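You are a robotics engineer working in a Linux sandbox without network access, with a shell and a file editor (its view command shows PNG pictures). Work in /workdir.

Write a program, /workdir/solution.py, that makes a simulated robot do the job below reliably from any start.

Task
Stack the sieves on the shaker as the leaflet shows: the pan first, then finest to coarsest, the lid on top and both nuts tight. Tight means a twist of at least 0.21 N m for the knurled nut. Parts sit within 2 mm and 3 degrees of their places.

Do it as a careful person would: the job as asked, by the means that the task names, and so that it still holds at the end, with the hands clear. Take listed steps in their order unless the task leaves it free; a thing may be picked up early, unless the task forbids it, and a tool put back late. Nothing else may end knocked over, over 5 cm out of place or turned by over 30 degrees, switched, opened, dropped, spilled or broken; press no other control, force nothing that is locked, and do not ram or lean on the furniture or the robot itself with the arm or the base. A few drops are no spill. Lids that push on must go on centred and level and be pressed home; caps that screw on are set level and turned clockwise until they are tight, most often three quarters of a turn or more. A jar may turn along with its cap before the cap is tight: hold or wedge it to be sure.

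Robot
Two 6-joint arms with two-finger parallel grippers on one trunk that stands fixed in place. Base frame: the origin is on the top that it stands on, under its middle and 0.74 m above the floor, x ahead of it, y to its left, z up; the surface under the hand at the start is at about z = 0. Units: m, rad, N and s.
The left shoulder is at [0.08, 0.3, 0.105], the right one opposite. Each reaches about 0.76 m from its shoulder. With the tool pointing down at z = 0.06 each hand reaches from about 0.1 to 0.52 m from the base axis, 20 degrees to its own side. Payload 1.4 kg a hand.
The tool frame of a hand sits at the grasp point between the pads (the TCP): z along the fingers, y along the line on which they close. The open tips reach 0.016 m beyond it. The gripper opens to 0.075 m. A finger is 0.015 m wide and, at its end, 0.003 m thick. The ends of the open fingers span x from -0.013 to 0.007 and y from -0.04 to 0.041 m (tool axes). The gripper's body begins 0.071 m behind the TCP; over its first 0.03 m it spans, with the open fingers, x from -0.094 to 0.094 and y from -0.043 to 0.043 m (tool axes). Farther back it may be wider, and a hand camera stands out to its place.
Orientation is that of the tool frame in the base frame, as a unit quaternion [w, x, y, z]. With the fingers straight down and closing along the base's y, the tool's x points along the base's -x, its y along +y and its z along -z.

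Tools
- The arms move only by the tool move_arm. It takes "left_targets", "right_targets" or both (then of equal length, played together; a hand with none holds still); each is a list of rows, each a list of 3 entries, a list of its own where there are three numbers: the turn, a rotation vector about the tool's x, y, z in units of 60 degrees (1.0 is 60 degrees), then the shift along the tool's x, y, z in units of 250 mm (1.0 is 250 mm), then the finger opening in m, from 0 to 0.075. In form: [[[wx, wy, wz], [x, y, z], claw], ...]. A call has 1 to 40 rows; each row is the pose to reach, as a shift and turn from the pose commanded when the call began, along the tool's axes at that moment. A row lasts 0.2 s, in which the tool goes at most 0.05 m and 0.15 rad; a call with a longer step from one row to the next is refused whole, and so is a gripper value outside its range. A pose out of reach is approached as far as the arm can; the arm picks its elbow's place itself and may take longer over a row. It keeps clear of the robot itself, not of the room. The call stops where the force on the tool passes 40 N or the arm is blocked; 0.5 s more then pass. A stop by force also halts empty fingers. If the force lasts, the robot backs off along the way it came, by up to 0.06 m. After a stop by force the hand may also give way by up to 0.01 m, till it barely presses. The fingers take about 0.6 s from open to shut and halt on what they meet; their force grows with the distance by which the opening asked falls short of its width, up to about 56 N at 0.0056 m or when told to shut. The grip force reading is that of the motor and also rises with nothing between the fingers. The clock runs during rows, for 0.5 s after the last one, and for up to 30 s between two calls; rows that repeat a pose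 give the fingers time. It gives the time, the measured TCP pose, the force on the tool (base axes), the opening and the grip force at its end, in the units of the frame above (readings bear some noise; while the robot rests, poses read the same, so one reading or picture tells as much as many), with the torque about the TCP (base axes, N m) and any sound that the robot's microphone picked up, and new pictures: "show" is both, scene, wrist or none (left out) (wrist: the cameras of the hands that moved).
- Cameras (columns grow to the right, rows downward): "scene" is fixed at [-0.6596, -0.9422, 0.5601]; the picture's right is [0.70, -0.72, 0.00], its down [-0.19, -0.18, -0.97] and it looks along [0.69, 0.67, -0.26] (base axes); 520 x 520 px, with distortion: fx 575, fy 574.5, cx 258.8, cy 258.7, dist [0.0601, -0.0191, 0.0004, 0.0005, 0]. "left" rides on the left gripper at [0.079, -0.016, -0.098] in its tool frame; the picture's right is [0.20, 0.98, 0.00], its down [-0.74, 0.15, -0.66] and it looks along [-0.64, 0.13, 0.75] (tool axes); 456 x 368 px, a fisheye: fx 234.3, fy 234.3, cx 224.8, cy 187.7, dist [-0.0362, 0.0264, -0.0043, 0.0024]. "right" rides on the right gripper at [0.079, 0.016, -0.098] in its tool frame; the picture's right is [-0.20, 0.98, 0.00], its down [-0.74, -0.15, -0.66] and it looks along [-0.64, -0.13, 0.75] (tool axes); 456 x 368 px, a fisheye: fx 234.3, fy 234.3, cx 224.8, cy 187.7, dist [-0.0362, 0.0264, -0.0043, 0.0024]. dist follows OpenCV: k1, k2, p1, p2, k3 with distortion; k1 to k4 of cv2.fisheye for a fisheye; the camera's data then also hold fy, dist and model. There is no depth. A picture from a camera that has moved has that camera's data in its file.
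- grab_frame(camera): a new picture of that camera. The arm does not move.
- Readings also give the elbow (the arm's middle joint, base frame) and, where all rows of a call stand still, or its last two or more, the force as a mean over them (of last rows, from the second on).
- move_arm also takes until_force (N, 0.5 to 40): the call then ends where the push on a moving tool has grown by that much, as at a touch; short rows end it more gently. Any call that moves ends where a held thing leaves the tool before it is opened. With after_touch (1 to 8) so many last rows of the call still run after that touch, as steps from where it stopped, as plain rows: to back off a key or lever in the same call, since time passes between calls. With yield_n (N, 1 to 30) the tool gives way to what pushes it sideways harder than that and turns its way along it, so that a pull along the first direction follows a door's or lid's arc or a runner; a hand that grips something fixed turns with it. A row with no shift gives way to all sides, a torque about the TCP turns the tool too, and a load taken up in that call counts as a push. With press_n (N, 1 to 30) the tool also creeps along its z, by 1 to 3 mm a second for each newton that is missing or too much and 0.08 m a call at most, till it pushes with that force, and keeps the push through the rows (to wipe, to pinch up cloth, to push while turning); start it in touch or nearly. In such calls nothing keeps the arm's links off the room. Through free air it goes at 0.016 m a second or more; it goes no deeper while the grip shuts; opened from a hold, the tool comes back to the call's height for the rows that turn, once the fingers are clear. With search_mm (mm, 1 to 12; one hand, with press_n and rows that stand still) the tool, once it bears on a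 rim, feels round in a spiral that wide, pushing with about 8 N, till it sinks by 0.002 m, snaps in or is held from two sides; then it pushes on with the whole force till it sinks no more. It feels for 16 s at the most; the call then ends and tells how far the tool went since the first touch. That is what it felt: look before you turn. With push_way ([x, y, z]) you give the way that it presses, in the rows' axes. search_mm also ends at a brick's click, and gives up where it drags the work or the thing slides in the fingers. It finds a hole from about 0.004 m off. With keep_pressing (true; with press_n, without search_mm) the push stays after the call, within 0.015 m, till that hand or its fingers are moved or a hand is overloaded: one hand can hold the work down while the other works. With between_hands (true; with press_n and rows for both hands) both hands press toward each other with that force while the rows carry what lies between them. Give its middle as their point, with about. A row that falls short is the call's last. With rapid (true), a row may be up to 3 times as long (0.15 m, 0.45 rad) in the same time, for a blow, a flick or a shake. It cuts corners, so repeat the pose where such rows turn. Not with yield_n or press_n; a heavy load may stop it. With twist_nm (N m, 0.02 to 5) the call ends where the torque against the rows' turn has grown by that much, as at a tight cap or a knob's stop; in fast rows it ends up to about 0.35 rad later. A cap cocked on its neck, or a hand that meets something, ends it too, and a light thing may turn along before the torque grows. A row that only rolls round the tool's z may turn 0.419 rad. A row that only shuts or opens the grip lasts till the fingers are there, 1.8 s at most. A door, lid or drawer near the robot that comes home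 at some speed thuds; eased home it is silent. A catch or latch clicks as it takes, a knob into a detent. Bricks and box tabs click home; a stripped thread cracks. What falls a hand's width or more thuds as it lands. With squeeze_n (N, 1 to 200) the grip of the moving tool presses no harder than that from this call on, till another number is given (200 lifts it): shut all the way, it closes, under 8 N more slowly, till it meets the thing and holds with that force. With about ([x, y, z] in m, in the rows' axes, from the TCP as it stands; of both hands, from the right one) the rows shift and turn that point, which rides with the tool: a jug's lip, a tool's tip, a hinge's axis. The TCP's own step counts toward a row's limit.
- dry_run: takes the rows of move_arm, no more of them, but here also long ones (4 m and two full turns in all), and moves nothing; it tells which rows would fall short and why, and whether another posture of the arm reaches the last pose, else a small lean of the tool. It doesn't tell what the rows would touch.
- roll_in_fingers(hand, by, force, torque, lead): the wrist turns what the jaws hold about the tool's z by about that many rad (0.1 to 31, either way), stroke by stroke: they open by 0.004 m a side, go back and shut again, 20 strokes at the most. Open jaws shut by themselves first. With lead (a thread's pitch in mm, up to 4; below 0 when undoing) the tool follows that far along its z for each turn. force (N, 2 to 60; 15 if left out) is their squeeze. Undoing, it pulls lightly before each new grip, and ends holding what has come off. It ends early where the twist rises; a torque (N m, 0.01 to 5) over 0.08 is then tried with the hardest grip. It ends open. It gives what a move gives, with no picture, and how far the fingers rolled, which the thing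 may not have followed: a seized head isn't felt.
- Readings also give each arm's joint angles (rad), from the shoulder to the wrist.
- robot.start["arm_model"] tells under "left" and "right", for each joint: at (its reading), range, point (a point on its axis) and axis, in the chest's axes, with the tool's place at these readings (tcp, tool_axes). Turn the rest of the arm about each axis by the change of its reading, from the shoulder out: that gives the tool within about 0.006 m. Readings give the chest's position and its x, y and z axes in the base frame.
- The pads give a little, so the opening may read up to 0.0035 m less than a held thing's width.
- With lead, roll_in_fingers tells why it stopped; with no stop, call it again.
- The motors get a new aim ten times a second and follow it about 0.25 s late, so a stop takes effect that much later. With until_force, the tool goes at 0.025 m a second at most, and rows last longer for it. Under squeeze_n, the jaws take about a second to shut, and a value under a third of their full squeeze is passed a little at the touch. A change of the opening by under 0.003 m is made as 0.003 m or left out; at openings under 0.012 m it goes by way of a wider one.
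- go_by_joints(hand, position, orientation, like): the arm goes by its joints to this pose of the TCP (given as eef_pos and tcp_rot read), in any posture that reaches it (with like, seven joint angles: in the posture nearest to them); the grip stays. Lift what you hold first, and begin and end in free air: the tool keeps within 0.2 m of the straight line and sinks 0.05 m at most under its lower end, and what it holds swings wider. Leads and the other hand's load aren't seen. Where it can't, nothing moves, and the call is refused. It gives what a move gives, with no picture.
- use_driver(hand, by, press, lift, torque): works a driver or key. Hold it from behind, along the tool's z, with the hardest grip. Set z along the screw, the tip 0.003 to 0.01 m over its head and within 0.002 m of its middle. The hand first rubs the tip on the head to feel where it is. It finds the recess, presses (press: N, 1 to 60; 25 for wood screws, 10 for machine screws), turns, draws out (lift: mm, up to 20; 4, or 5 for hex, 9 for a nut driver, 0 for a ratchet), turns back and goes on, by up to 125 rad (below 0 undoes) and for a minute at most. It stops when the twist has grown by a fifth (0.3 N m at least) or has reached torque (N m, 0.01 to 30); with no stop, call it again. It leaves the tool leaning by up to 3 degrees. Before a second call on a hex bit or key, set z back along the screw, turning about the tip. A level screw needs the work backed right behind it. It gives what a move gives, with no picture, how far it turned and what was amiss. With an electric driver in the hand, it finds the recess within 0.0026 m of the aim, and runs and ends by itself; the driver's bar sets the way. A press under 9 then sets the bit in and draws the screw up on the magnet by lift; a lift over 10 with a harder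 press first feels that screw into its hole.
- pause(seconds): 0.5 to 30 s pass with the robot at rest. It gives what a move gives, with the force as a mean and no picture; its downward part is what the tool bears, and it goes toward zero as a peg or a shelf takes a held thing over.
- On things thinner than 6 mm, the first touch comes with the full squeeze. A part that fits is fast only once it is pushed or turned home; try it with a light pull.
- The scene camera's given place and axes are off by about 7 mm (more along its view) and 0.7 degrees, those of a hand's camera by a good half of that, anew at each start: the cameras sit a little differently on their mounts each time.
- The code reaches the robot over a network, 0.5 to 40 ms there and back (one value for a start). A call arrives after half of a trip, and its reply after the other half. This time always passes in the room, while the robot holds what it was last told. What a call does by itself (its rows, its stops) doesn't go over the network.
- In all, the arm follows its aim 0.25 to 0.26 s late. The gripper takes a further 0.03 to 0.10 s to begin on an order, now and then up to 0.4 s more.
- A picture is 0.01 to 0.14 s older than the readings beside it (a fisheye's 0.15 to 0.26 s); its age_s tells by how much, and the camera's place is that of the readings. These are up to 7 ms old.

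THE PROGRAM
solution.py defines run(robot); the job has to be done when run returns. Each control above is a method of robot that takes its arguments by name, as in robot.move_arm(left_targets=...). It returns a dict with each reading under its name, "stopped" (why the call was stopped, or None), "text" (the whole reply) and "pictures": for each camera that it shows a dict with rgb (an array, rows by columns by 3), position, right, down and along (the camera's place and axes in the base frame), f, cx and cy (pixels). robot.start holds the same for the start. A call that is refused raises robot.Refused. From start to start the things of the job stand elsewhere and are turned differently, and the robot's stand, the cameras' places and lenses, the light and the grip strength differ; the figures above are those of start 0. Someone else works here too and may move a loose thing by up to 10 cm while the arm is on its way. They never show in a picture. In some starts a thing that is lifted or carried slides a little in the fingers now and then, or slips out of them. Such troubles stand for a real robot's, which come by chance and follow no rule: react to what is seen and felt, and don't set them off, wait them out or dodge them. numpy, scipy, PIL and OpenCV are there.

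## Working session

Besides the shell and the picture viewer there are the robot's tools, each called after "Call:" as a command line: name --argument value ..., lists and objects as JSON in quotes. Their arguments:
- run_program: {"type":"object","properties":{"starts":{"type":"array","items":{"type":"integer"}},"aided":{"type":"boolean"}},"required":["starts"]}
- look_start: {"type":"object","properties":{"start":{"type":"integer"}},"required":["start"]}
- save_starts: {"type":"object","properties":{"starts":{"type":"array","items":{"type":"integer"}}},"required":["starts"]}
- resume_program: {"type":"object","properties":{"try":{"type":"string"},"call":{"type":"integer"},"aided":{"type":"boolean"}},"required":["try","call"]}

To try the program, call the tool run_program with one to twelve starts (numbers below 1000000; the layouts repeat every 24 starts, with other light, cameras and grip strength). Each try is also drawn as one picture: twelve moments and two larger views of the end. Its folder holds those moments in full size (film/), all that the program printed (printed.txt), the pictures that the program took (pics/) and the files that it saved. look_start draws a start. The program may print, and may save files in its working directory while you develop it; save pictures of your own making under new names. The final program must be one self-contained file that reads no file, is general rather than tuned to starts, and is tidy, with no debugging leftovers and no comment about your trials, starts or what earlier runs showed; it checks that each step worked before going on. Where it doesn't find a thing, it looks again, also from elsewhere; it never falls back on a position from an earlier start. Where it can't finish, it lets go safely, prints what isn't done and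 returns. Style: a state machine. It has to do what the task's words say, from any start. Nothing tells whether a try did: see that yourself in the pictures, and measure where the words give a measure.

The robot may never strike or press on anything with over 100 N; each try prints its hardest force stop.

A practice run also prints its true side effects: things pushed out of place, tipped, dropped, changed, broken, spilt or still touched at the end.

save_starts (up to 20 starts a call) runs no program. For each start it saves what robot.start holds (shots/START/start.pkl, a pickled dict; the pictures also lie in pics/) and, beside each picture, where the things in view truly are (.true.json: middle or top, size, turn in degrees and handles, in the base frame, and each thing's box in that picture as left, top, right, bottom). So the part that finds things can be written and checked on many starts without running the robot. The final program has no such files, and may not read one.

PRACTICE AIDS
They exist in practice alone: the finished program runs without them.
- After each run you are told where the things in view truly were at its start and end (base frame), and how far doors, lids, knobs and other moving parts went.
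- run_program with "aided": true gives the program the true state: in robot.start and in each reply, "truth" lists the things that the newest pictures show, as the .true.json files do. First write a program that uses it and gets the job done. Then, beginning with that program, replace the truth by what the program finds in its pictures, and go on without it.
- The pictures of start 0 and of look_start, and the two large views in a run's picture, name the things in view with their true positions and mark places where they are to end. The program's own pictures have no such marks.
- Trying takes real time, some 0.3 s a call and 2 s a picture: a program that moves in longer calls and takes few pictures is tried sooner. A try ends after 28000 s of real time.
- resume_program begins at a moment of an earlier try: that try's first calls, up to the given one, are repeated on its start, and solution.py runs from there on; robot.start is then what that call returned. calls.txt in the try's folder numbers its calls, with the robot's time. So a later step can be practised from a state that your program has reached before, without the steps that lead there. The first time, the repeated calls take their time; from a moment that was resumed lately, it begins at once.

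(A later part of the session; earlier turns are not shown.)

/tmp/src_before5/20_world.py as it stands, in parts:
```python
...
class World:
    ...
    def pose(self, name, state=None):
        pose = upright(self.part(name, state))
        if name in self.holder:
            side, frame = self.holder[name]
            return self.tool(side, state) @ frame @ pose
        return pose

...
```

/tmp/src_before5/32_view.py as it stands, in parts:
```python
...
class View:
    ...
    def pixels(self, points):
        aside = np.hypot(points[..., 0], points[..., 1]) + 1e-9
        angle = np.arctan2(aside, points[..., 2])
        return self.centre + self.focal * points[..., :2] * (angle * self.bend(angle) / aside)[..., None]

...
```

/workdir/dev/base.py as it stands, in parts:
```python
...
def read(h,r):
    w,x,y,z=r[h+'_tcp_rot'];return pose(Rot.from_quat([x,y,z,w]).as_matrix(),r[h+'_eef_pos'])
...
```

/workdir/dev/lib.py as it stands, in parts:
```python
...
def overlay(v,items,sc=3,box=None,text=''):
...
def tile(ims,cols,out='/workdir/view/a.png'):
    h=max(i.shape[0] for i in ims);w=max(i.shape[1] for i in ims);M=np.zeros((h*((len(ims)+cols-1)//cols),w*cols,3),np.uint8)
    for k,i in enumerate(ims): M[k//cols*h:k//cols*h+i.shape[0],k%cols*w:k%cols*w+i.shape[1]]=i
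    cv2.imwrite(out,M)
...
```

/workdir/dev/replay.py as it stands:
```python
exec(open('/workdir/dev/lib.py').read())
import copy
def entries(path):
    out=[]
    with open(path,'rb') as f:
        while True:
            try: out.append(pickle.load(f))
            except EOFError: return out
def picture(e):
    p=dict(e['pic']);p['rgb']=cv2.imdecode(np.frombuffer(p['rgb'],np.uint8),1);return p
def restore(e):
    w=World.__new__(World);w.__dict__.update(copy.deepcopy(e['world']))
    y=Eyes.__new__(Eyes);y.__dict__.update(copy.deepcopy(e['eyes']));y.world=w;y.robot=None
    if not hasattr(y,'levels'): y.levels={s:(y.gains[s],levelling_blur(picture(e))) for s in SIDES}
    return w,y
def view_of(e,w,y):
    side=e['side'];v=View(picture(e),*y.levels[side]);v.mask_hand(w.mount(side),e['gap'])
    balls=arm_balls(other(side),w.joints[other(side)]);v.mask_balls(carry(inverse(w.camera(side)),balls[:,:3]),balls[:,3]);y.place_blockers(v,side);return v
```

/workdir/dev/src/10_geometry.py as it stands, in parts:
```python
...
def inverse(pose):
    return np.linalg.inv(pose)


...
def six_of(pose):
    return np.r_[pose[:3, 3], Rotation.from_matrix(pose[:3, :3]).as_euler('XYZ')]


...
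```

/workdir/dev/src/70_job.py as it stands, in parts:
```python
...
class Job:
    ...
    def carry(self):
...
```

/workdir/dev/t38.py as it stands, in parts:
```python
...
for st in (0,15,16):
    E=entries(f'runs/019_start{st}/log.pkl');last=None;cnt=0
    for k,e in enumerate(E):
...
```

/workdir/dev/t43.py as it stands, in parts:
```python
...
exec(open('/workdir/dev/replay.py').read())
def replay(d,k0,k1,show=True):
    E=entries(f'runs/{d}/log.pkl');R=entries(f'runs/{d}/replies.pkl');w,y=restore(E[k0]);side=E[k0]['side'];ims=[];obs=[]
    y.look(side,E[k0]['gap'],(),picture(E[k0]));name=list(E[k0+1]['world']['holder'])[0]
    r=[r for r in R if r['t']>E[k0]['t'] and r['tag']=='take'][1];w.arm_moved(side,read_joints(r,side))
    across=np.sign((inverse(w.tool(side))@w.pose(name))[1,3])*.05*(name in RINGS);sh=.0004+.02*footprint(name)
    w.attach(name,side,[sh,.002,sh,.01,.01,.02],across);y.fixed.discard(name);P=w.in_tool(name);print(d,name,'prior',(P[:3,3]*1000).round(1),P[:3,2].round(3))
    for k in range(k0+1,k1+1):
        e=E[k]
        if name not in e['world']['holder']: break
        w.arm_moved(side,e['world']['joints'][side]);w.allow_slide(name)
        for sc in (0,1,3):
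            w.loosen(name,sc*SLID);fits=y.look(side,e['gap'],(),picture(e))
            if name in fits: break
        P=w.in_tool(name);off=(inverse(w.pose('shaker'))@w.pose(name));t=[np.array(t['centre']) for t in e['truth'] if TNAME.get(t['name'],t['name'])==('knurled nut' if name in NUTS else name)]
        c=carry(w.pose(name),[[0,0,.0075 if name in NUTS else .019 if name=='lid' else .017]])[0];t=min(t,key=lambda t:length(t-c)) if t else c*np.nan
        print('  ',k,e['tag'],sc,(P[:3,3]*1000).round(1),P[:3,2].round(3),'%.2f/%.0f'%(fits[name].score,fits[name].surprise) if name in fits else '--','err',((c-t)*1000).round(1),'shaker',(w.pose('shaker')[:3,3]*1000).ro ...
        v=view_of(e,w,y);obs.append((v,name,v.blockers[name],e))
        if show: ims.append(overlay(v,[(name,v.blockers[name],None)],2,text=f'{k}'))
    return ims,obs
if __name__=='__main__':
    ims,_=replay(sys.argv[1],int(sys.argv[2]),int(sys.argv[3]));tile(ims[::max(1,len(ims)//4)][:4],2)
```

```bash
cd /workdir; export OMP_NUM_THREADS=1 OPENBLAS_NUM_THREADS=1; cp view/a.png view/b.png; grep -A1 "> take" runs/019_start1/notes.txt | cut -c1-100; python dev/t43.py 019_start1 17 20;  grep -A1 "> take" runs/019_start0/notes.txt | grep look| cut -c1-100;  grep -A1 "> take" runs/019_start15/notes.txt | grep look| cut -c1-100
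```

```text
  74.1 > take
  80.9 look17 r pan:0.64/1 lid:0.64/1 gre:0.63/0 blu:0.60/0 sha:0.57/1 LOST {'second nut'}  | true [
--
  97.0 > take
 103.8 look24 r pan:0.60/0 gre:0.64/1 lid:0.65/1 blu:0.63/0 sec:0.60/0 sha:0.58/1   | true [ 0.28  -
--
 120.7 > take
 127.5 look31 r pan:0.58/0 gre:0.62/0 lid:0.65/3 blu:0.62/0 sec:0.55/0 sha:0.55/0   | true [ 0.279 -
--
 144.7 > take
 151.6 look38 r pan:0.56/1 lid:0.65/2 gre:0.62/1 blu:0.60/0 sec:0.57/0 sha:0.59/0   | true [ 0.28  -
--
 169.6 > take
 176.6 look45 r pan:0.58/2 gre:0.63/0 lid:0.66/3 blu:0.62/0 sec:0.58/1 sha:0.54/0   | true [ 0.275 -
--
 199.4 > take
 207.5 look53 r pan:0.67/2 sha:0.63/1 bla:0.50/0 sec:0.74/1 LOST {'first nut'}  | true [ 0.253 -0.17
019_start1 pan prior [ 15.9 -50.   26.5] [-0.58   0.001 -0.814]
   18 lift 0 [ 15.9 -50.   26.7] [-0.585  0.005 -0.811] 0.55/0 err [-5.6 -5.   1.2] shaker [366.8 104.6   0.1]
   19 lift 0 [ 16.  -49.9  26.6] [-0.586  0.006 -0.811] 0.56/0 err [-5.8 -5.2  1.1] shaker [366.8 104.7   0.1]
   20 recover 0 [ 15.9 -49.9  26.6] [-0.585  0.005 -0.811] 0.56/0 err [-5.4 -4.8  1.3] shaker [366.8 104.7   0.1]
  52.8 look8 r gre:0.70/2 sha:0.76/2 lid:0.76/1 pan:0.66/9   | true [ 0.421 -0.469  0.017] yaw 175.0
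  73.8 look11 r pan:0.78/3 lid:0.78/1 gre:0.76/0 sha:0.68/0   | true [ 0.43  -0.482  0.017] yaw 178.
 143.8 look21 r blu:0.70/5 yel:0.76/2 red:0.83/0 bla:0.92/1   | true [0.236 0.183 0.017] yaw -61.0 t
 202.9 look30 r gre:0.77/1 lid:0.78/2 sec:0.53/0 sha:0.75/1 blu:0.80/0   | true [ 0.299 -0.246  0.01
 272.6 look40 l yel:0.76/1 bla:0.68/4   | true [0.392 0.381 0.017] yaw -91.0 tilt 0
 345.1 look50 l red:0.78/2   | true [0.248 0.393 0.017] yaw -2.0 tilt 0
 410.9 look59 l bla:0.84/1 blu:0.88/1 gre:0.89/1 yel:0.92/0 red:0.86/2 sha:0.87/1   | true [0.432 0.
 485.1 look69 r lid:0.83/2 blu:0.88/0 bla:0.93/2 yel:0.85/0 gre:0.82/1 red:0.86/0 sha:0.75/3   | tru
 695.3 look90 r fir:0.82/1 blu:0.89/1 sec:0.53/0 gre:0.89/0 sha:0.77/1   | true [0.25  0.032 0.008] 
 755.5 look99 l blu:0.86/1 sec:0.81/0 gre:0.86/1 sha:0.56/1 yel:0.94/0   | true [ 0.3   -0.147  0.00
1505.5 look260 l sec:0.78/0 blu:0.91/1 gre:0.84/0 yel:0.89/0 sha:0.90/1 red:0.76/0   | true [0.372 0
  53.2 look8 l pan:0.79/1 gre:0.75/1 sha:0.71/2 lid:0.64/2 fir:0.56/0   | true [ 0.237 -0.051  0.017
 253.1 look49 l blu:0.84/9 red:0.81/1 yel:0.72/1 sha:0.78/1   | true [0.131 0.462 0.017] yaw 83.0 ti
 309.8 look57 l gre:0.81/0 lid:0.78/1 fir:0.82/0 sec:0.59/2 blu:0.86/1 red:0.68/0 sha:0.78/0 yel:0.6
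 379.5 look66 l yel:0.81/2   | true [0.411 0.534 0.017] yaw 11.0 tilt 0
 405.6 look70 l yel:0.80/1   | true [0.406 0.534 0.017] yaw 6.0 tilt 0
 474.3 look79 l red:0.85/1   | true [0.176 0.621 0.017] yaw -120.0 tilt 0
 536.0 look88 l bla:0.74/1   | true [0.529 0.354 0.017] yaw 180.0 tilt 0
 611.8 look97 l lid:0.81/1   | true [0.459 0.08  0.019] yaw -101.0 tilt 0
 775.1 look116 l fir:0.62/0 sec:0.54/1 blu:0.91/0 sha:0.80/1 gre:0.86/0   | true [0.21  0.203 0.008]
 855.8 look129 l sec:0.69/1 blu:0.92/0 gre:0.93/1 yel:0.94/0   | true [0.175 0.312 0.008] yaw 168.0 
 883.8 look136 l sec:0.70/0 blu:0.94/0 yel:0.94/0 gre:0.93/0 sha:0.96/0   | true [0.177 0.312 0.008]
 924.2 look146 l blu:0.92/0 gre:0.92/0 yel:0.94/0 sec:0.89/0   | true [0.133 0.346 0.008] yaw 167.0 
```

View /workdir/view/b.png

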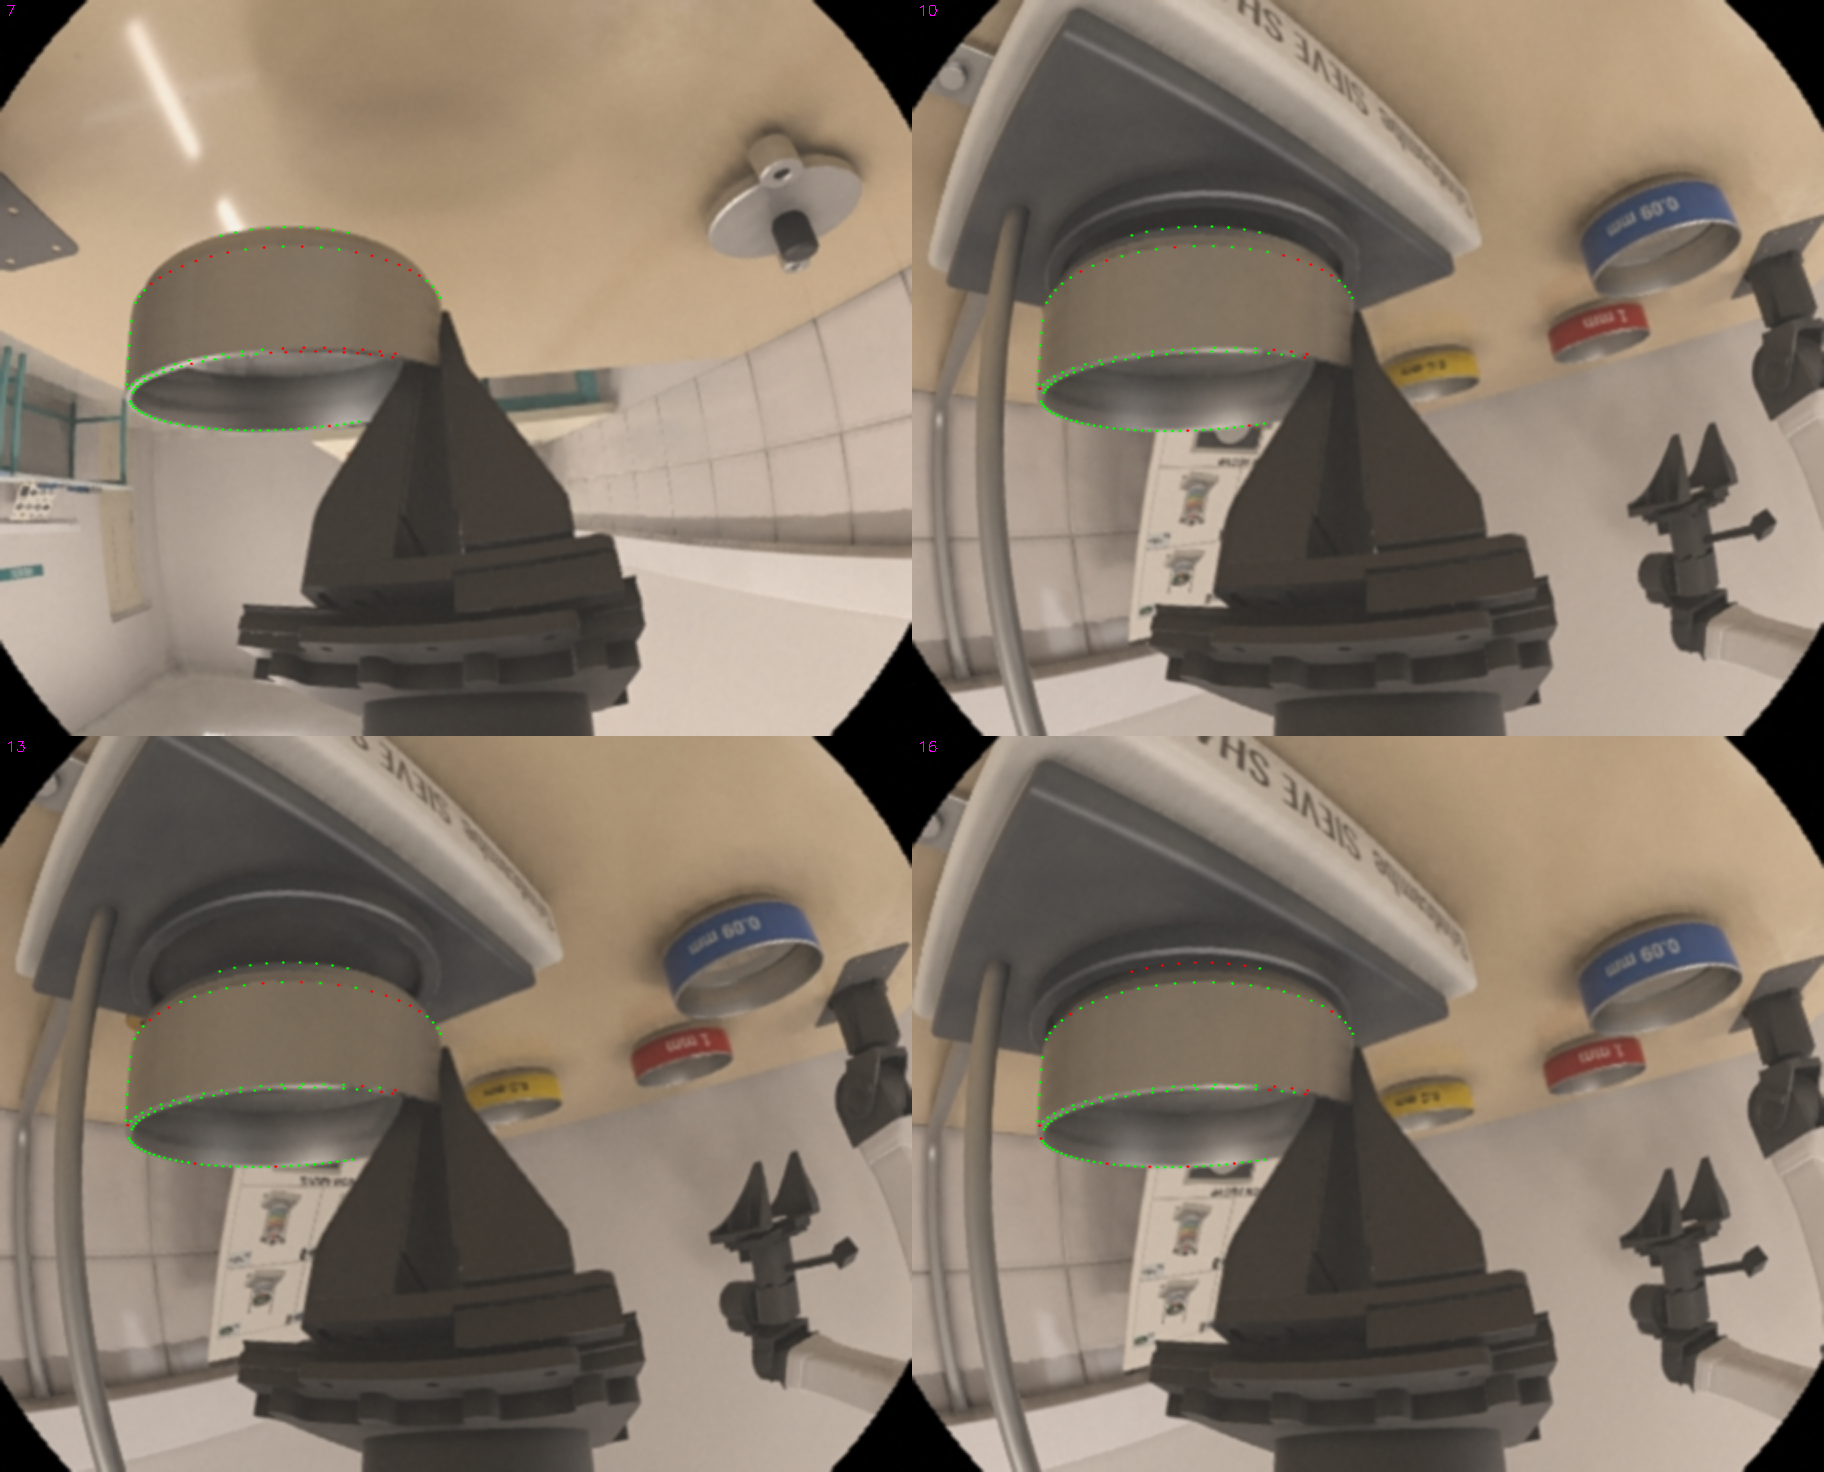

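```bash
cd /workdir; export OMP_NUM_THREADS=1 OPENBLAS_NUM_THREADS=1; cat > /tmp/a.py <<'E'
import sys;sys.argv=['']
src=open('/workdir/dev/t43.py').read().split("if __name__")[0];exec(src)
ims=[]
for a in [('019_start0',90,96),('019_start0',99,108),('019_start15',116,128),('019_start15',129,133)]:
    i,obs=replay(*a)
    for im,(v,n,P,e) in list(zip(i,obs))[::3][:3]:
        c=v.pixels(P[:3,3]).astype(int);x0,y0=np.clip(c-[50,40],0,[356,268]);ims.append(overlay(v,[(n,P,None)],4,(x0,y0,x0+100,y0+100),a[0][4:]))
tile(ims,4)
E
python /tmp/a.py
```

```text
019_start0 first nut prior [12.5 -0.1 21.1] [-0.65   0.017 -0.76 ]
   91 lift 0 [12.8 -0.2 20.8] [-0.654  0.015 -0.756] 0.52/0 err [10.  -2.4  0.9] shaker [376.8   6.9   0.1]
   92 carry 0 [13.2 -0.2 20.6] [-0.671  0.011 -0.742] 0.69/0 err [11.8 -2.8  0.8] shaker [376.7   6.9   0.1]
   93 line_up 0 [13.1 -0.1 20.6] [-0.668  0.009 -0.744] 0.68/0 err [11.  -3.6 -0.6] shaker [376.7   6.9   0.1]
   94 line_up 0 [13.1 -0.1 20.6] [-0.67   0.007 -0.742] 0.69/0 err [10.  -3.   0.2] shaker [376.7   6.9   0.1]
   95 lower 0 [13.2 -0.1 20.5] [-0.675  0.005 -0.737] 0.58/0 err [10.3 -3.1 -0.2] shaker [376.7   6.9   0.1]
019_start0 second nut prior [10.4  0.  21.7] [-0.647 -0.005 -0.762]
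   100 lift 0 [10.3  0.  21.3] [-0.653 -0.001 -0.757] 0.69/0 err [ 8.7 -3.3 -0.2] shaker [376.8   6.8   0.1]
   101 carry 0 [10.2  0.1 21.4] [-0.648 -0.    -0.761] 0.74/0 err [11.3 -3.   0.2] shaker [376.8   6.8   0.1]
   102 line_up 0 [10.2  0.1 21.3] [-0.653  0.001 -0.757] 0.75/0 err [10.5 -3.5 -0.5] shaker [376.8   6.7   0.1]
   103 line_up 0 [10.2  0.  21.4] [-0.651  0.002 -0.759] 0.73/0 err [10.8 -3.4 -0.1] shaker [376.8   6.7   0.1]
   104 line_up 0 [10.2  0.1 21.5] [-0.651  0.002 -0.759] 0.74/0 err [10.  -3.3 -0.4] shaker [376.7   6.7   0.1]
   105 line_up 0 [10.2  0.  21.4] [-0.657  0.003 -0.754] 0.75/0 err [10.3 -3.1 -0.1] shaker [376.7   6.7   0.1]
   106 lower 0 [10.1  0.1 21.6] [-0.649  0.002 -0.761] 0.76/0 err [10.2 -3.6 -0.1] shaker [376.7   6.7   0.1]
   107 lift 0 [10.1  0.1 21.5] [-0.65   0.001 -0.76 ] 0.75/0 err [11.1 -3.4 -0.2] shaker [376.7   6.7   0.1]
   108 line_up 0 [10.1  0.1 21.6] [-0.649  0.001 -0.761] 0.75/0 err [11.4 -3.5 -0.3] shaker [376.7   6.7   0.1]
019_start15 first nut prior [ 9.7  0.1 18.7] [-0.648 -0.007 -0.762]
   117 lift 0 [10.   0.2 18.9] [-0.641 -0.005 -0.768] 0.72/0 err [1.3 0.  0.6] shaker [369.9 309.1   0.4]
   118 carry 0 [10.1  0.2 18.7] [-0.652 -0.005 -0.758] 0.72/0 err [ 3.7 -0.1 -0.1] shaker [369.9 309.1   0.4]
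   119 line_up 0 [10.1  0.2 18.6] [-0.653 -0.005 -0.757] 0.73/0 err [3.6 0.  1. ] shaker [369.9 309.1   0.4]
   120 line_up 0 [10.1  0.3 18.7] [-0.65  -0.004 -0.76 ] 0.68/0 err [3.5 0.2 0.1] shaker [369.9 309.1   0.4]
   121 line_up 0 [10.1  0.3 18.7] [-0.652 -0.005 -0.759] 0.66/0 err [ 3.8  0.3 -0. ] shaker [369.9 309.1   0.4]
   122 lower 0 [10.1  0.3 18.7] [-0.654 -0.004 -0.756] 0.67/0 err [ 3.9 -0.3 -0.1] shaker [369.9 309.1   0.4]
   123 lift 0 [10.1  0.3 18.7] [-0.654 -0.003 -0.757] 0.71/0 err [ 3.8 -0.4  0. ] shaker [369.9 309.1   0.4]
   124 line_up 0 [10.1  0.3 18.7] [-0.653 -0.003 -0.757] 0.71/0 err [ 2.9 -0.3 -0.4] shaker [369.9 309.1   0.4]
   125 line_up 0 [10.1  0.3 18.8] [-0.648 -0.003 -0.762] 0.69/0 err [ 3.6 -0.3  0.2] shaker [369.9 309.1   0.4]
   126 lower 0 [10.1  0.3 18.8] [-0.652 -0.002 -0.758] 0.74/0 err [ 3.3 -0.3 -0.1] shaker [369.9 309.1   0.4]
019_start15 second nut prior [ 2.7  0.  22.1] [-0.105 -0.004 -0.994]
   130 lift 0 [ 2.9  0.1 21.1] [-0.111 -0.003 -0.994] 0.82/0 err [1.9 1.6 0.4] shaker [369.9 309.1   0.4]
   131 lift 0 [ 3.   0.1 21. ] [-0.113 -0.003 -0.994] 0.83/0 err [1.8 1.6 0.4] shaker [369.9 309.1   0.4]
   132 recover 0 [ 3.   0.1 21. ] [-0.109 -0.002 -0.994] 0.82/0 err [2.  1.6 0.4] shaker [369.9 309.1   0.4]
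   133 recover 0 [ 3.   0.1 20.9] [-0.113 -0.002 -0.994] 0.82/0 err [1.9 1.5 0.5] shaker [369.9 309.1   0.4]
```

View /workdir/view/a.png

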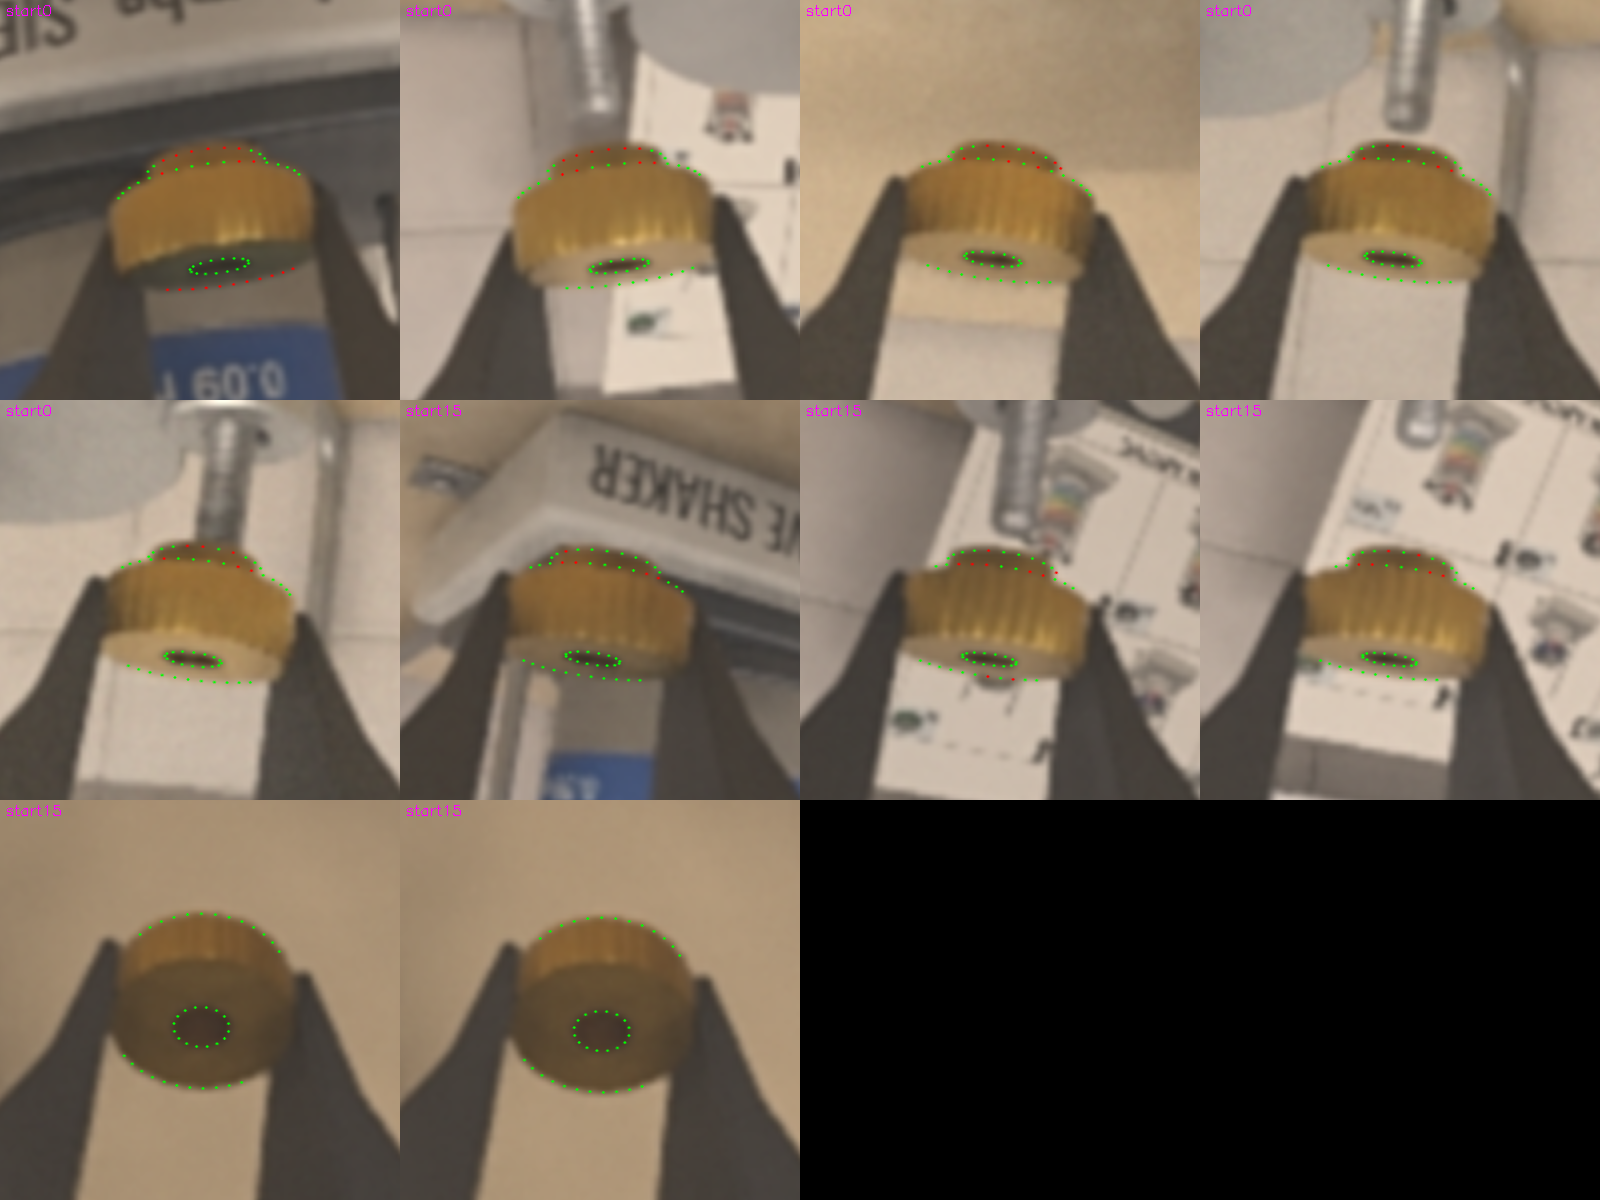

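```bash
cd /workdir; export OMP_NUM_THREADS=1 OPENBLAS_NUM_THREADS=1; python - <<'E'
p='/workdir/dev/t43.py';s=open(p).read()
s=s.replace("""'shaker',(w.pose('shaker')[:3,3]*1000).round(1))""","""'rel',((carry(inverse(w.pose('shaker')),[c])[0]-t+true_shaker(E))*1000).round(1),'sh',(six_of(w.pose('shaker'))[3:]*1000).round(1))""")
s=s.replace("def replay(","""def true_shaker(E):
    c=[t['centre'] for e in E[-20:] for t in e['truth'] if 'sieve' in t['name'] and t['centre'][2]>.05]
    return np.r_[np.median(c,0)[:2],0] if c else np.zeros(3)
def replay(""")
open(p,'w').write(s)
E
cat > /tmp/a.py <<'E'
import sys;sys.argv=['']
src=open('/workdir/dev/t43.py').read().split("if __name__")[0];exec(src)
for a in [('019_start0',59,68),('019_start0',69,88),('019_start0',90,96),('019_start0',99,106),('019_start15',88,96),('019_start15',97,114),('019_start15',116,122)]:
    i,obs=replay(*a,show=False)
for st in (0,15):
    E=entries(f'runs/019_start{st}/log.pkl');print([(t['name'],t['centre'],t['yaw']) for t in E[-1]['truth']],true_shaker(E))
E
python /tmp/a.py
```

```text
019_start0 black sieve prior [14.3 50.  27.6] [-0.58   0.001 -0.814]
   60 lift 0 [15.5 50.  26.1] [-0.58  -0.009 -0.814] 0.82/2 err [ 8.7 -1.6  0.4] rel [-0.1  1.3  0.5] sh [-0.6  2.  -2.6]
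   61 carry 0 [15.5 50.  26.1] [-0.58  -0.009 -0.815] 0.83/0 err [ 9.5 -2.1  0.9] rel [1.  0.5 0.6] sh [-0.7  2.  -2.7]
   62 line_up 0 [15.4 49.9 26.1] [-0.578 -0.009 -0.816] 0.85/0 err [ 9.3 -2.3  1.3] rel [0.8 0.4 1.1] sh [-0.8  2.  -2.5]
   63 line_up 0 [15.4 50.  26.1] [-0.578 -0.009 -0.816] 0.83/0 err [ 8.3 -2.2  0.5] rel [-0.1  0.5  0.4] sh [-0.9  1.9 -2.6]
   64 line_up 0 [15.4 50.  26.1] [-0.578 -0.009 -0.816] 0.84/0 err [ 9.2 -2.7  0.8] rel [0.8 0.1 0.7] sh [-0.9  1.9 -2.6]
   65 lower 0 [15.4 49.9 26. ] [-0.578 -0.01  -0.816] 0.79/0 err [ 8.7 -2.3  0.6] rel [0.3 0.5 0.4] sh [-1.   1.8 -2.6]
019_start0 lid prior [23.5  0.  28.4] [-0.749 -0.004 -0.663]
   70 lift 0 [24.1  0.1 28.8] [-0.748 -0.004 -0.664] 0.64/0 err [ 7.9 -4.2 -0.4] rel [ 0.4 -0.9 -0.5] sh [-0.7  2.  -3. ]
   71 recover 0 [24.2  0.1 28.8] [-0.747 -0.004 -0.665] 0.66/0 err [10.1 -3.3  1.3] rel [2.6 0.  1.2] sh [-0.7  2.  -3.1]
   72 lift 0 [24.1  0.1 28.9] [-0.746 -0.003 -0.666] 0.65/0 err [ 8.6 -3.9 -0.9] rel [ 1.1 -0.6 -1. ] sh [-0.7  1.9 -3.1]
   73 recover 0 [24.1  0.  29. ] [-0.745  0.001 -0.667] 0.65/3 err [10.7 -3.   1.7] rel [3.3 0.2 1.6] sh [-0.7  2.  -3.2]
   74 lift 0 [24.2 -0.  29. ] [-0.745  0.003 -0.667] 0.66/1 err [ 8.6 -3.1 -1.2] rel [ 1.2  0.1 -1.4] sh [-0.7  1.9 -3.2]
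   75 recover 0 [24.1 -0.1 29.1] [-0.744  0.004 -0.668] 0.66/0 err [10.2 -3.5  1. ] rel [ 2.8 -0.3  0.8] sh [-0.7  1.9 -3.3]
   76 lift 0 [24.1 -0.1 29.1] [-0.744  0.005 -0.668] 0.65/0 err [ 8.2 -3.1 -0.9] rel [ 0.8  0.2 -1. ] sh [-0.7  1.9 -3.3]
   77 recover 0 [24.1 -0.1 29.2] [-0.743  0.005 -0.669] 0.65/0 err [ 9.3 -3.1 -0.2] rel [ 1.8  0.1 -0.3] sh [-0.7  1.9 -3.4]
   78 lift 0 [24.1 -0.1 29.2] [-0.743  0.005 -0.67 ] 0.65/0 err [ 7.9 -3.2 -0.8] rel [ 0.5 -0.  -0.9] sh [-0.7  1.9 -3.4]
   79 carry 0 [24.2 -0.1 29.1] [-0.743  0.005 -0.669] 0.68/0 err [ 9.6 -3.   0.2] rel [ 1.1 -0.3 -0.1] sh [-0.5  1.9 -3.4]
   80 line_up 0 [24.2 -0.1 29.1] [-0.743  0.005 -0.67 ] 0.68/0 err [10.3 -3.9 -0.6] rel [ 1.8 -1.  -0.8] sh [-0.5  1.9 -3.4]
   81 line_up 0 [23.3 -0.1 30.1] [-0.709  0.005 -0.705] 0.71/2 err [10.2 -2.8  0.2] rel [ 1.7  0.  -0. ] sh [-0.4  1.9 -3.4]
   82 line_up 0 [23.3 -0.1 30.1] [-0.706  0.005 -0.708] 0.71/1 err [ 9.6 -2.9 -0.3] rel [ 1.1 -0.  -0.5] sh [-0.4  1.9 -3.4]
   83 line_up 0 [23.3 -0.  30.1] [-0.706  0.005 -0.708] 0.71/0 err [10.1 -3.8 -0.3] rel [ 1.6 -1.  -0.4] sh [-0.4  1.9 -3.4]
   84 lower 0 [23.2 -0.1 30.3] [-0.699  0.005 -0.715] 0.76/0 err [10.7 -2.8 -0.3] rel [ 2.3  0.1 -0.5] sh [-0.3  1.9 -3.5]
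019_start0 first nut prior [12.5 -0.1 21.1] [-0.65   0.017 -0.76 ]
   91 lift 0 [12.8 -0.2 20.8] [-0.654  0.015 -0.756] 0.52/0 err [10.  -2.4  0.9] rel [2.  0.3 0.5] sh [-0.4  2.2 -3.4]
   92 carry 0 [13.2 -0.2 20.6] [-0.671  0.011 -0.742] 0.69/0 err [11.8 -2.8  0.8] rel [3.6 0.1 0.6] sh [-0.3  2.4 -3.5]
   93 line_up 0 [13.1 -0.1 20.6] [-0.668  0.009 -0.744] 0.68/0 err [11.  -3.6 -0.6] rel [ 2.8 -0.6 -0.7] sh [-0.3  2.4 -3.5]
   94 line_up 0 [13.1 -0.1 20.6] [-0.67   0.007 -0.742] 0.69/0 err [10.  -3.   0.2] rel [ 1.9 -0.   0. ] sh [-0.3  2.5 -3.6]
   95 lower 0 [13.2 -0.1 20.5] [-0.675  0.005 -0.737] 0.58/0 err [10.3 -3.1 -0.2] rel [ 2.2 -0.  -0.3] sh [-0.2  2.5 -3.6]
019_start0 second nut prior [10.4  0.  21.7] [-0.647 -0.005 -0.762]
   100 lift 0 [10.3  0.  21.3] [-0.653 -0.001 -0.757] 0.69/0 err [ 8.7 -3.3 -0.2] rel [ 1.3 -0.4 -0.5] sh [-0.2  2.5 -3.8]
   101 carry 0 [10.2  0.1 21.4] [-0.648 -0.    -0.761] 0.74/0 err [11.3 -3.   0.2] rel [ 2.5 -0.   0. ] sh [-0.3  2.6 -4. ]
   102 line_up 0 [10.2  0.1 21.3] [-0.653  0.001 -0.757] 0.75/0 err [10.5 -3.5 -0.5] rel [ 1.7 -0.4 -0.6] sh [-0.3  2.6 -4. ]
   103 line_up 0 [10.2  0.  21.4] [-0.651  0.002 -0.759] 0.73/0 err [10.8 -3.4 -0.1] rel [ 2.  -0.3 -0.2] sh [-0.3  2.6 -4. ]
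   104 line_up 0 [10.2  0.1 21.5] [-0.651  0.002 -0.759] 0.74/0 err [10.  -3.3 -0.4] rel [ 1.3 -0.1 -0.5] sh [-0.3  2.6 -4. ]
   105 line_up 0 [10.2  0.  21.4] [-0.657  0.003 -0.754] 0.75/0 err [10.3 -3.1 -0.1] rel [ 1.6  0.1 -0.2] sh [-0.3  2.6 -4. ]
   106 lower 0 [10.1  0.1 21.6] [-0.649  0.002 -0.761] 0.76/0 err [10.2 -3.6 -0.1] rel [ 1.5 -0.4 -0.2] sh [-0.3  2.5 -3.9]
019_start15 black sieve prior [21.3 50.  27.2] [-0.707 -0.004 -0.708]
   89 lift 0 [21.6 50.3 27. ] [-0.706 -0.009 -0.708] 0.77/1 err [ 2.7 -2.8  1.1] rel [ 1.7 -0.4  1. ] sh [ -0.7   1.7 -10.3]
   90 carry 0 [20.5 50.2 29. ] [-0.658 -0.007 -0.753] 0.72/3 err [1.5 0.8 1. ] rel [0.7 0.8 0.5] sh [ -0.7   1.8 -10. ]
   91 line_up 0 [20.2 50.1 29.1] [-0.654 -0.006 -0.757] 0.78/1 err [ 0.7 -0.2  0.8] rel [0.  0.4 0.4] sh [ -0.8   1.8 -10. ]
   92 line_up 0 [20.1 50.1 29.2] [-0.653 -0.005 -0.757] 0.79/1 err [ 1.  -0.3  1. ] rel [0.4 0.4 0.6] sh [ -0.9   1.7 -10. ]
   93 line_up 0 [20.1 50.  29.3] [-0.653 -0.004 -0.757] 0.78/0 err [ 1.7 -0.1  1.2] rel [1.  0.6 0.9] sh [ -1.    1.7 -10.1]
   94 lower 0 [20.2 50.  29.3] [-0.655 -0.006 -0.755] 0.74/0 err [ 1.4 -0.7  1. ] rel [ 0.8 -0.   0.6] sh [ -1.    1.6 -10. ]
019_start15 lid prior [24.5  0.  28.1] [-0.749 -0.002 -0.662]
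   98 lift 0 [24.3  0.  28.3] [-0.75   0.001 -0.661] 0.73/0 err [-0.6 -3.3  0.8] rel [ 1.1 -1.7  0.3] sh [-1.1  1.6 -9.7]
   99 carry 0 [26.   0.1 29.9] [-0.743 -0.001 -0.669] 0.62/6 err [ 2.7 -0.  -0.4] rel [ 1.9  0.  -0.9] sh [-1.1  1.7 -9.7]
   100 line_up 0 [26.2  0.1 29.7] [-0.745 -0.002 -0.667] 0.69/8 err [ 2.8 -0.3 -0.7] rel [ 2.   0.2 -1.1] sh [-1.   1.6 -9.7]
   101 line_up 0 [26.2  0.  29.7] [-0.745 -0.002 -0.667] 0.71/6 err [ 2.2 -0.2 -0.8] rel [ 1.4  0.3 -1.2] sh [-1.   1.6 -9.7]
   102 line_up 0 [26.3  0.1 29.6] [-0.746 -0.001 -0.665] 0.71/2 err [ 2.4 -0.7 -0. ] rel [ 1.6 -0.2 -0.5] sh [-1.   1.5 -9.7]
   103 line_up 0 [26.4  0.1 29.4] [-0.749 -0.001 -0.662] 0.73/1 err [ 2.6  0.  -0.2] rel [ 1.8  0.5 -0.6] sh [-1.1  1.5 -9.7]
   104 line_up 0 [26.6  0.1 29.5] [-0.75  -0.    -0.662] 0.72/3 err [ 2.1 -0.7 -0.6] rel [ 1.3 -0.2 -1. ] sh [-1.1  1.5 -9.8]
   105 line_up 0 [26.6  0.  29.3] [-0.751 -0.    -0.66 ] 0.72/1 err [ 2.4 -0.4 -0.2] rel [ 1.6  0.1 -0.6] sh [-1.   1.4 -9.8]
   106 line_up 0 [26.6  0.  29.3] [-0.752 -0.    -0.659] 0.72/1 err [2.2 0.2 0.1] rel [ 1.5  0.7 -0.4] sh [-1.1  1.4 -9.8]
   107 recover 0 [26.6  0.1 29.3] [-0.752 -0.    -0.659] 0.72/0 err [2.5 0.6 0. ] rel [ 1.8  1.1 -0.4] sh [-1.1  1.5 -9.8]
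   108 lift 0 [26.7  0.1 29.3] [-0.752  0.    -0.659] 0.69/0 err [ 1.9 -0.4  0.3] rel [ 1.2  0.  -0.1] sh [-1.1  1.5 -9.8]
   109 carry 0 [26.7  0.  29.3] [-0.752  0.    -0.659] 0.71/0 err [ 2.5  0.1 -0.1] rel [ 1.6  0.1 -0.6] sh [-1.1  1.5 -9.8]
   110 line_up 0 [26.7  0.  29.3] [-0.752  0.    -0.659] 0.70/0 err [ 2.2 -1.2 -0.4] rel [ 1.4 -0.6 -0.8] sh [-1.1  1.5 -9.8]
   111 line_up 0 [26.7  0.1 29.3] [-0.752  0.    -0.659] 0.69/0 err [ 2.7 -0.8 -0.5] rel [ 1.9 -0.2 -0.9] sh [-1.1  1.5 -9.7]
   112 line_up 0 [26.7  0.1 29.3] [-0.752  0.    -0.659] 0.70/0 err [ 2.4 -0.3 -0.1] rel [ 1.6  0.2 -0.5] sh [-1.1  1.5 -9.7]
   113 lower 0 [26.7  0.1 29.2] [-0.753  0.    -0.658] 0.80/0 err [ 2.7 -0.6 -0.6] rel [ 2. -0. -1.] sh [-1.1  1.5 -9.7]
019_start15 first nut prior [ 9.7  0.1 18.7] [-0.648 -0.007 -0.762]
   117 lift 0 [10.   0.2 18.9] [-0.641 -0.005 -0.768] 0.72/0 err [1.3 0.  0.6] rel [ 1.9 -0.7 -0.2] sh [-1.1  1.5 -9.9]
   118 carry 0 [10.1  0.2 18.7] [-0.652 -0.005 -0.758] 0.72/0 err [ 3.7 -0.1 -0.1] rel [ 2.2  0.1 -0.4] sh [-1.1  1.5 -9.9]
   119 line_up 0 [10.1  0.2 18.6] [-0.653 -0.005 -0.757] 0.73/0 err [3.6 0.  1. ] rel [2.1 0.6 0.7] sh [ -1.1   1.5 -10. ]
   120 line_up 0 [10.1  0.3 18.7] [-0.65  -0.004 -0.76 ] 0.68/0 err [3.5 0.2 0.1] rel [ 2.1  0.8 -0.2] sh [ -1.1   1.5 -10. ]
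   121 line_up 0 [10.1  0.3 18.7] [-0.652 -0.005 -0.759] 0.66/0 err [ 3.8  0.3 -0. ] rel [ 2.4  0.9 -0.3] sh [ -1.1   1.5 -10. ]
   122 lower 0 [10.1  0.3 18.7] [-0.654 -0.004 -0.756] 0.67/0 err [ 3.9 -0.3 -0.1] rel [ 2.4  0.3 -0.4] sh [ -1.1   1.5 -10. ]
[('sieve pan', [0.369, 0.01, 0.064], -147.0), ('blue sieve', [0.369, 0.01, 0.09], -105.0), ('green sieve', [0.369, 0.011, 0.116], -80.0), ('yellow sieve', [0.37, 0.01, 0.142], -179.0), ('red sieve', [0.37, 0.011, 0.168], -136.0), ('black sieve', [0.369, 0.01, 0.194], -130.0), ('clamp lid', [0.369, 0.01, 0.224], 90.0), ('knurled nut', [0.365, 0.081, 0.257], -50.0), ('knurled nut', [0.368, -0.06, 0.242], -13.0), ('leaflet', [0.67, 0.312, 0.133], -90.0)] [0.369 0.01  0.   ]
[('sieve pan', [0.369, 0.31, 0.064], 168.0), ('blue sieve', [0.369, 0.31, 0.09], 118.0), ('green sieve', [0.37, 0.31, 0.116], 40.0), ('yellow sieve', [0.37, 0.31, 0.142], 20.0), ('red sieve', [0.37, 0.31, 0.168], -118.0), ('black sieve', [0.369, 0.31, 0.194], 88.0), ('clamp lid', [0.369, 0.31, 0.224], -90.0), ('knurled nut', [0.133, 0.346, 0.008], 167.0), ('knurled nut', [0.368, 0.38, 0.242], -172.0)] [0.3695 0.31   0.    ]
```

```bash
cd /workdir; export OMP_NUM_THREADS=1 OPENBLAS_NUM_THREADS=1; for st in 0 15; do grep -B1 -A1 "> let_go" runs/019_start$st/notes.txt | grep look | sed 's/look\([0-9]*\) \(.\).*| off/\1 \2 off/' | cut -c1-140; done; ls runs; cat start0/pics/000_scene.json; ls start0 start0/pics
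```

```text
 124.9 18 r off -0.0,0.4 aside 0.4 up 0.7 lean 0.8 | true [0.369 0.01  0.065] yaw -147.0 tilt 1
 133.0 19 r off 0.9,0.2 aside 0.9 up -0.4 lean 0.3 | true [0.369 0.01  0.064] yaw -147.0 tilt 0
 183.0 27 r off 0.9,0.1 aside 0.9 up 0.4 lean 0.6 | true [0.369 0.01  0.09 ] yaw -105.0 tilt 1
 191.3 28 r off 0.9,0.3 aside 1.0 up 0.1 lean 0.2 | true [0.369 0.01  0.09 ] yaw -105.0 tilt 0
 248.1 36 r off 0.7,0.3 aside 0.7 up 0.9 lean 1.0 | true [0.369 0.01  0.117] yaw -80.0 tilt 1
 256.5 37 r off 0.8,0.1 aside 0.8 up 0.3 lean 0.2 | true [0.369 0.01  0.116] yaw -80.0 tilt 0
 323.4 47 l off 0.6,0.1 aside 0.6 up 0.9 lean 0.8 | true [0.369 0.01  0.143] yaw -179.0 tilt 1
 331.6 48 l off 1.0,-0.2 aside 1.0 up -0.1 lean 0.2 | true [0.369 0.01  0.142] yaw -179.0 tilt 0
 387.1 56 l off 1.1,-0.3 aside 1.1 up 1.2 lean 1.1 | true [0.37  0.01  0.169] yaw -137.0 tilt 1
 395.5 57 l off 1.8,0.2 aside 1.8 up 0.1 lean 0.3 | true [0.37  0.011 0.168] yaw -136.0 tilt 0
 459.1 65 l off 0.5,0.1 aside 0.5 up 1.5 lean 1.1 | true [0.37  0.01  0.195] yaw -130.0 tilt 1
 467.3 66 l off 0.8,-0.1 aside 0.8 up 0.5 lean 0.2 | true [0.37  0.01  0.194] yaw -130.0 tilt 0
 660.4 84 r off 1.5,0.3 aside 1.7 up 0.5 lean 1.4 | true [0.368 0.01  0.225] yaw 90.0 tilt 1
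 668.5 85 r off 1.8,0.1 aside 1.9 up -0.0 lean 0.4 | true [0.369 0.01  0.224] yaw 90.0 tilt 0
 729.5 95 r off 1.9,0.4 aside 1.9 up -0.5 lean 0.4 | true [ 0.368 -0.06   0.242] yaw -13.0 tilt 0
 737.7 96 r off 0.8,-0.1 aside 0.8 up -0.2 lean 0.1 | true [ 0.368 -0.06   0.242] yaw -13.0 tilt 0
1482.4 look257 l sec:0.77/0 blu:0.91/1 gre:0.89/0 yel:0.94/1 sha:0.84/0   | true [0.369 0.165 0.025] yaw -70.0 tilt 1
1495.5 258 l off 1.6,-2.1 aside 2.6 up -1.3 lean 0.0 | true [0.372 0.162 0.008] yaw -70.0 tilt 0
 232.2 46 l off 0.5,0.1 aside 0.5 up -0.3 lean 0.7 | true [0.369 0.31  0.064] yaw 168.0 tilt 0
 240.3 47 l off 0.7,0.2 aside 0.7 up -0.7 lean 0.4 | true [0.369 0.31  0.064] yaw 168.0 tilt 0
 290.2 54 l off 1.2,-0.1 aside 1.2 up 0.3 lean 0.7 | true [0.369 0.31  0.091] yaw 118.0 tilt 1
 298.4 55 l off 1.0,0.1 aside 1.0 up -0.3 lean 0.2 | true [0.369 0.31  0.09 ] yaw 118.0 tilt 0
 355.6 63 l off 1.0,-0.1 aside 1.0 up 1.0 lean 1.0 | true [0.369 0.31  0.117] yaw 40.0 tilt 1
 363.9 64 l off 1.0,-0.0 aside 1.0 up -0.0 lean 0.3 | true [0.369 0.31  0.116] yaw 40.0 tilt 0
 454.5 76 l off 1.1,-0.6 aside 1.3 up 1.4 lean 1.3 | true [0.37  0.31  0.143] yaw 20.0 tilt 1
 462.6 77 l off 1.2,-0.5 aside 1.3 up 0.2 lean 0.5 | true [0.37  0.31  0.142] yaw 20.0 tilt 0
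 514.8 85 l off 1.6,-0.3 aside 1.7 up 1.8 lean 1.5 | true [0.37  0.31  0.169] yaw -118.0 tilt 1
 523.2 86 l off 1.9,-0.1 aside 1.9 up 0.1 lean 0.3 | true [0.371 0.31  0.168] yaw -118.0 tilt 0
 587.8 94 l off 0.5,0.2 aside 0.5 up 1.6 lean 1.4 | true [0.37  0.31  0.195] yaw 88.0 tilt 1
 596.0 95 l off 0.5,0.0 aside 0.5 up 0.8 lean 0.2 | true [0.37  0.31  0.194] yaw 88.0 tilt 0
 751.3 113 l off 0.7,-0.0 aside 0.8 up 0.0 lean 0.5 | true [0.368 0.31  0.225] yaw -90.0 tilt 1
 759.4 114 l off 0.9,-0.1 aside 1.1 up -0.8 lean 0.1 | true [0.369 0.31  0.224] yaw -90.0 tilt 0
 832.5 126 l off 4.0,2.0 aside 4.5 up 0.8 lean 1.6 | true [0.368 0.38  0.244] yaw -174.0 tilt 0
 840.6 127 l off 0.5,0.2 aside 0.6 up -0.5 lean 0.5 | true [0.368 0.38  0.242] yaw -172.0 tilt 0
002_start1
004_start0
005_start0
006_start0
007_start0
008_start0
009_start0
010_start0
011_start0
012_start0
013_start0
013_start5
013_start9
014_start0
015_start0
016_start0
017_start0
018_start0
018_start1
018_start12
018_start15
018_start16
018_start17
018_start2
018_start3
018_start4
018_start5
018_start6
018_start8
019_start0
019_start1
019_start15
019_start16
020_start0
{"position": [-0.6596, -0.9422, 0.5601], "right": [0.6957, -0.7184, 0.0], "down": [-0.1852, -0.1794, -0.9662], "along": [0.6941, 0.6721, -0.2578], "f": 575.0, "cx": 258.8, "cy": 258.7, "fy": 574.5, "dist": [0.0601, -0.0191, 0.0004, 0.0005, 0], "model": "radial", "age_s": 0.081}start0:
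pics

start0/pics:
000_left.json
000_left.png
000_right.json
000_right.png
000_scene.json
000_scene.png
```

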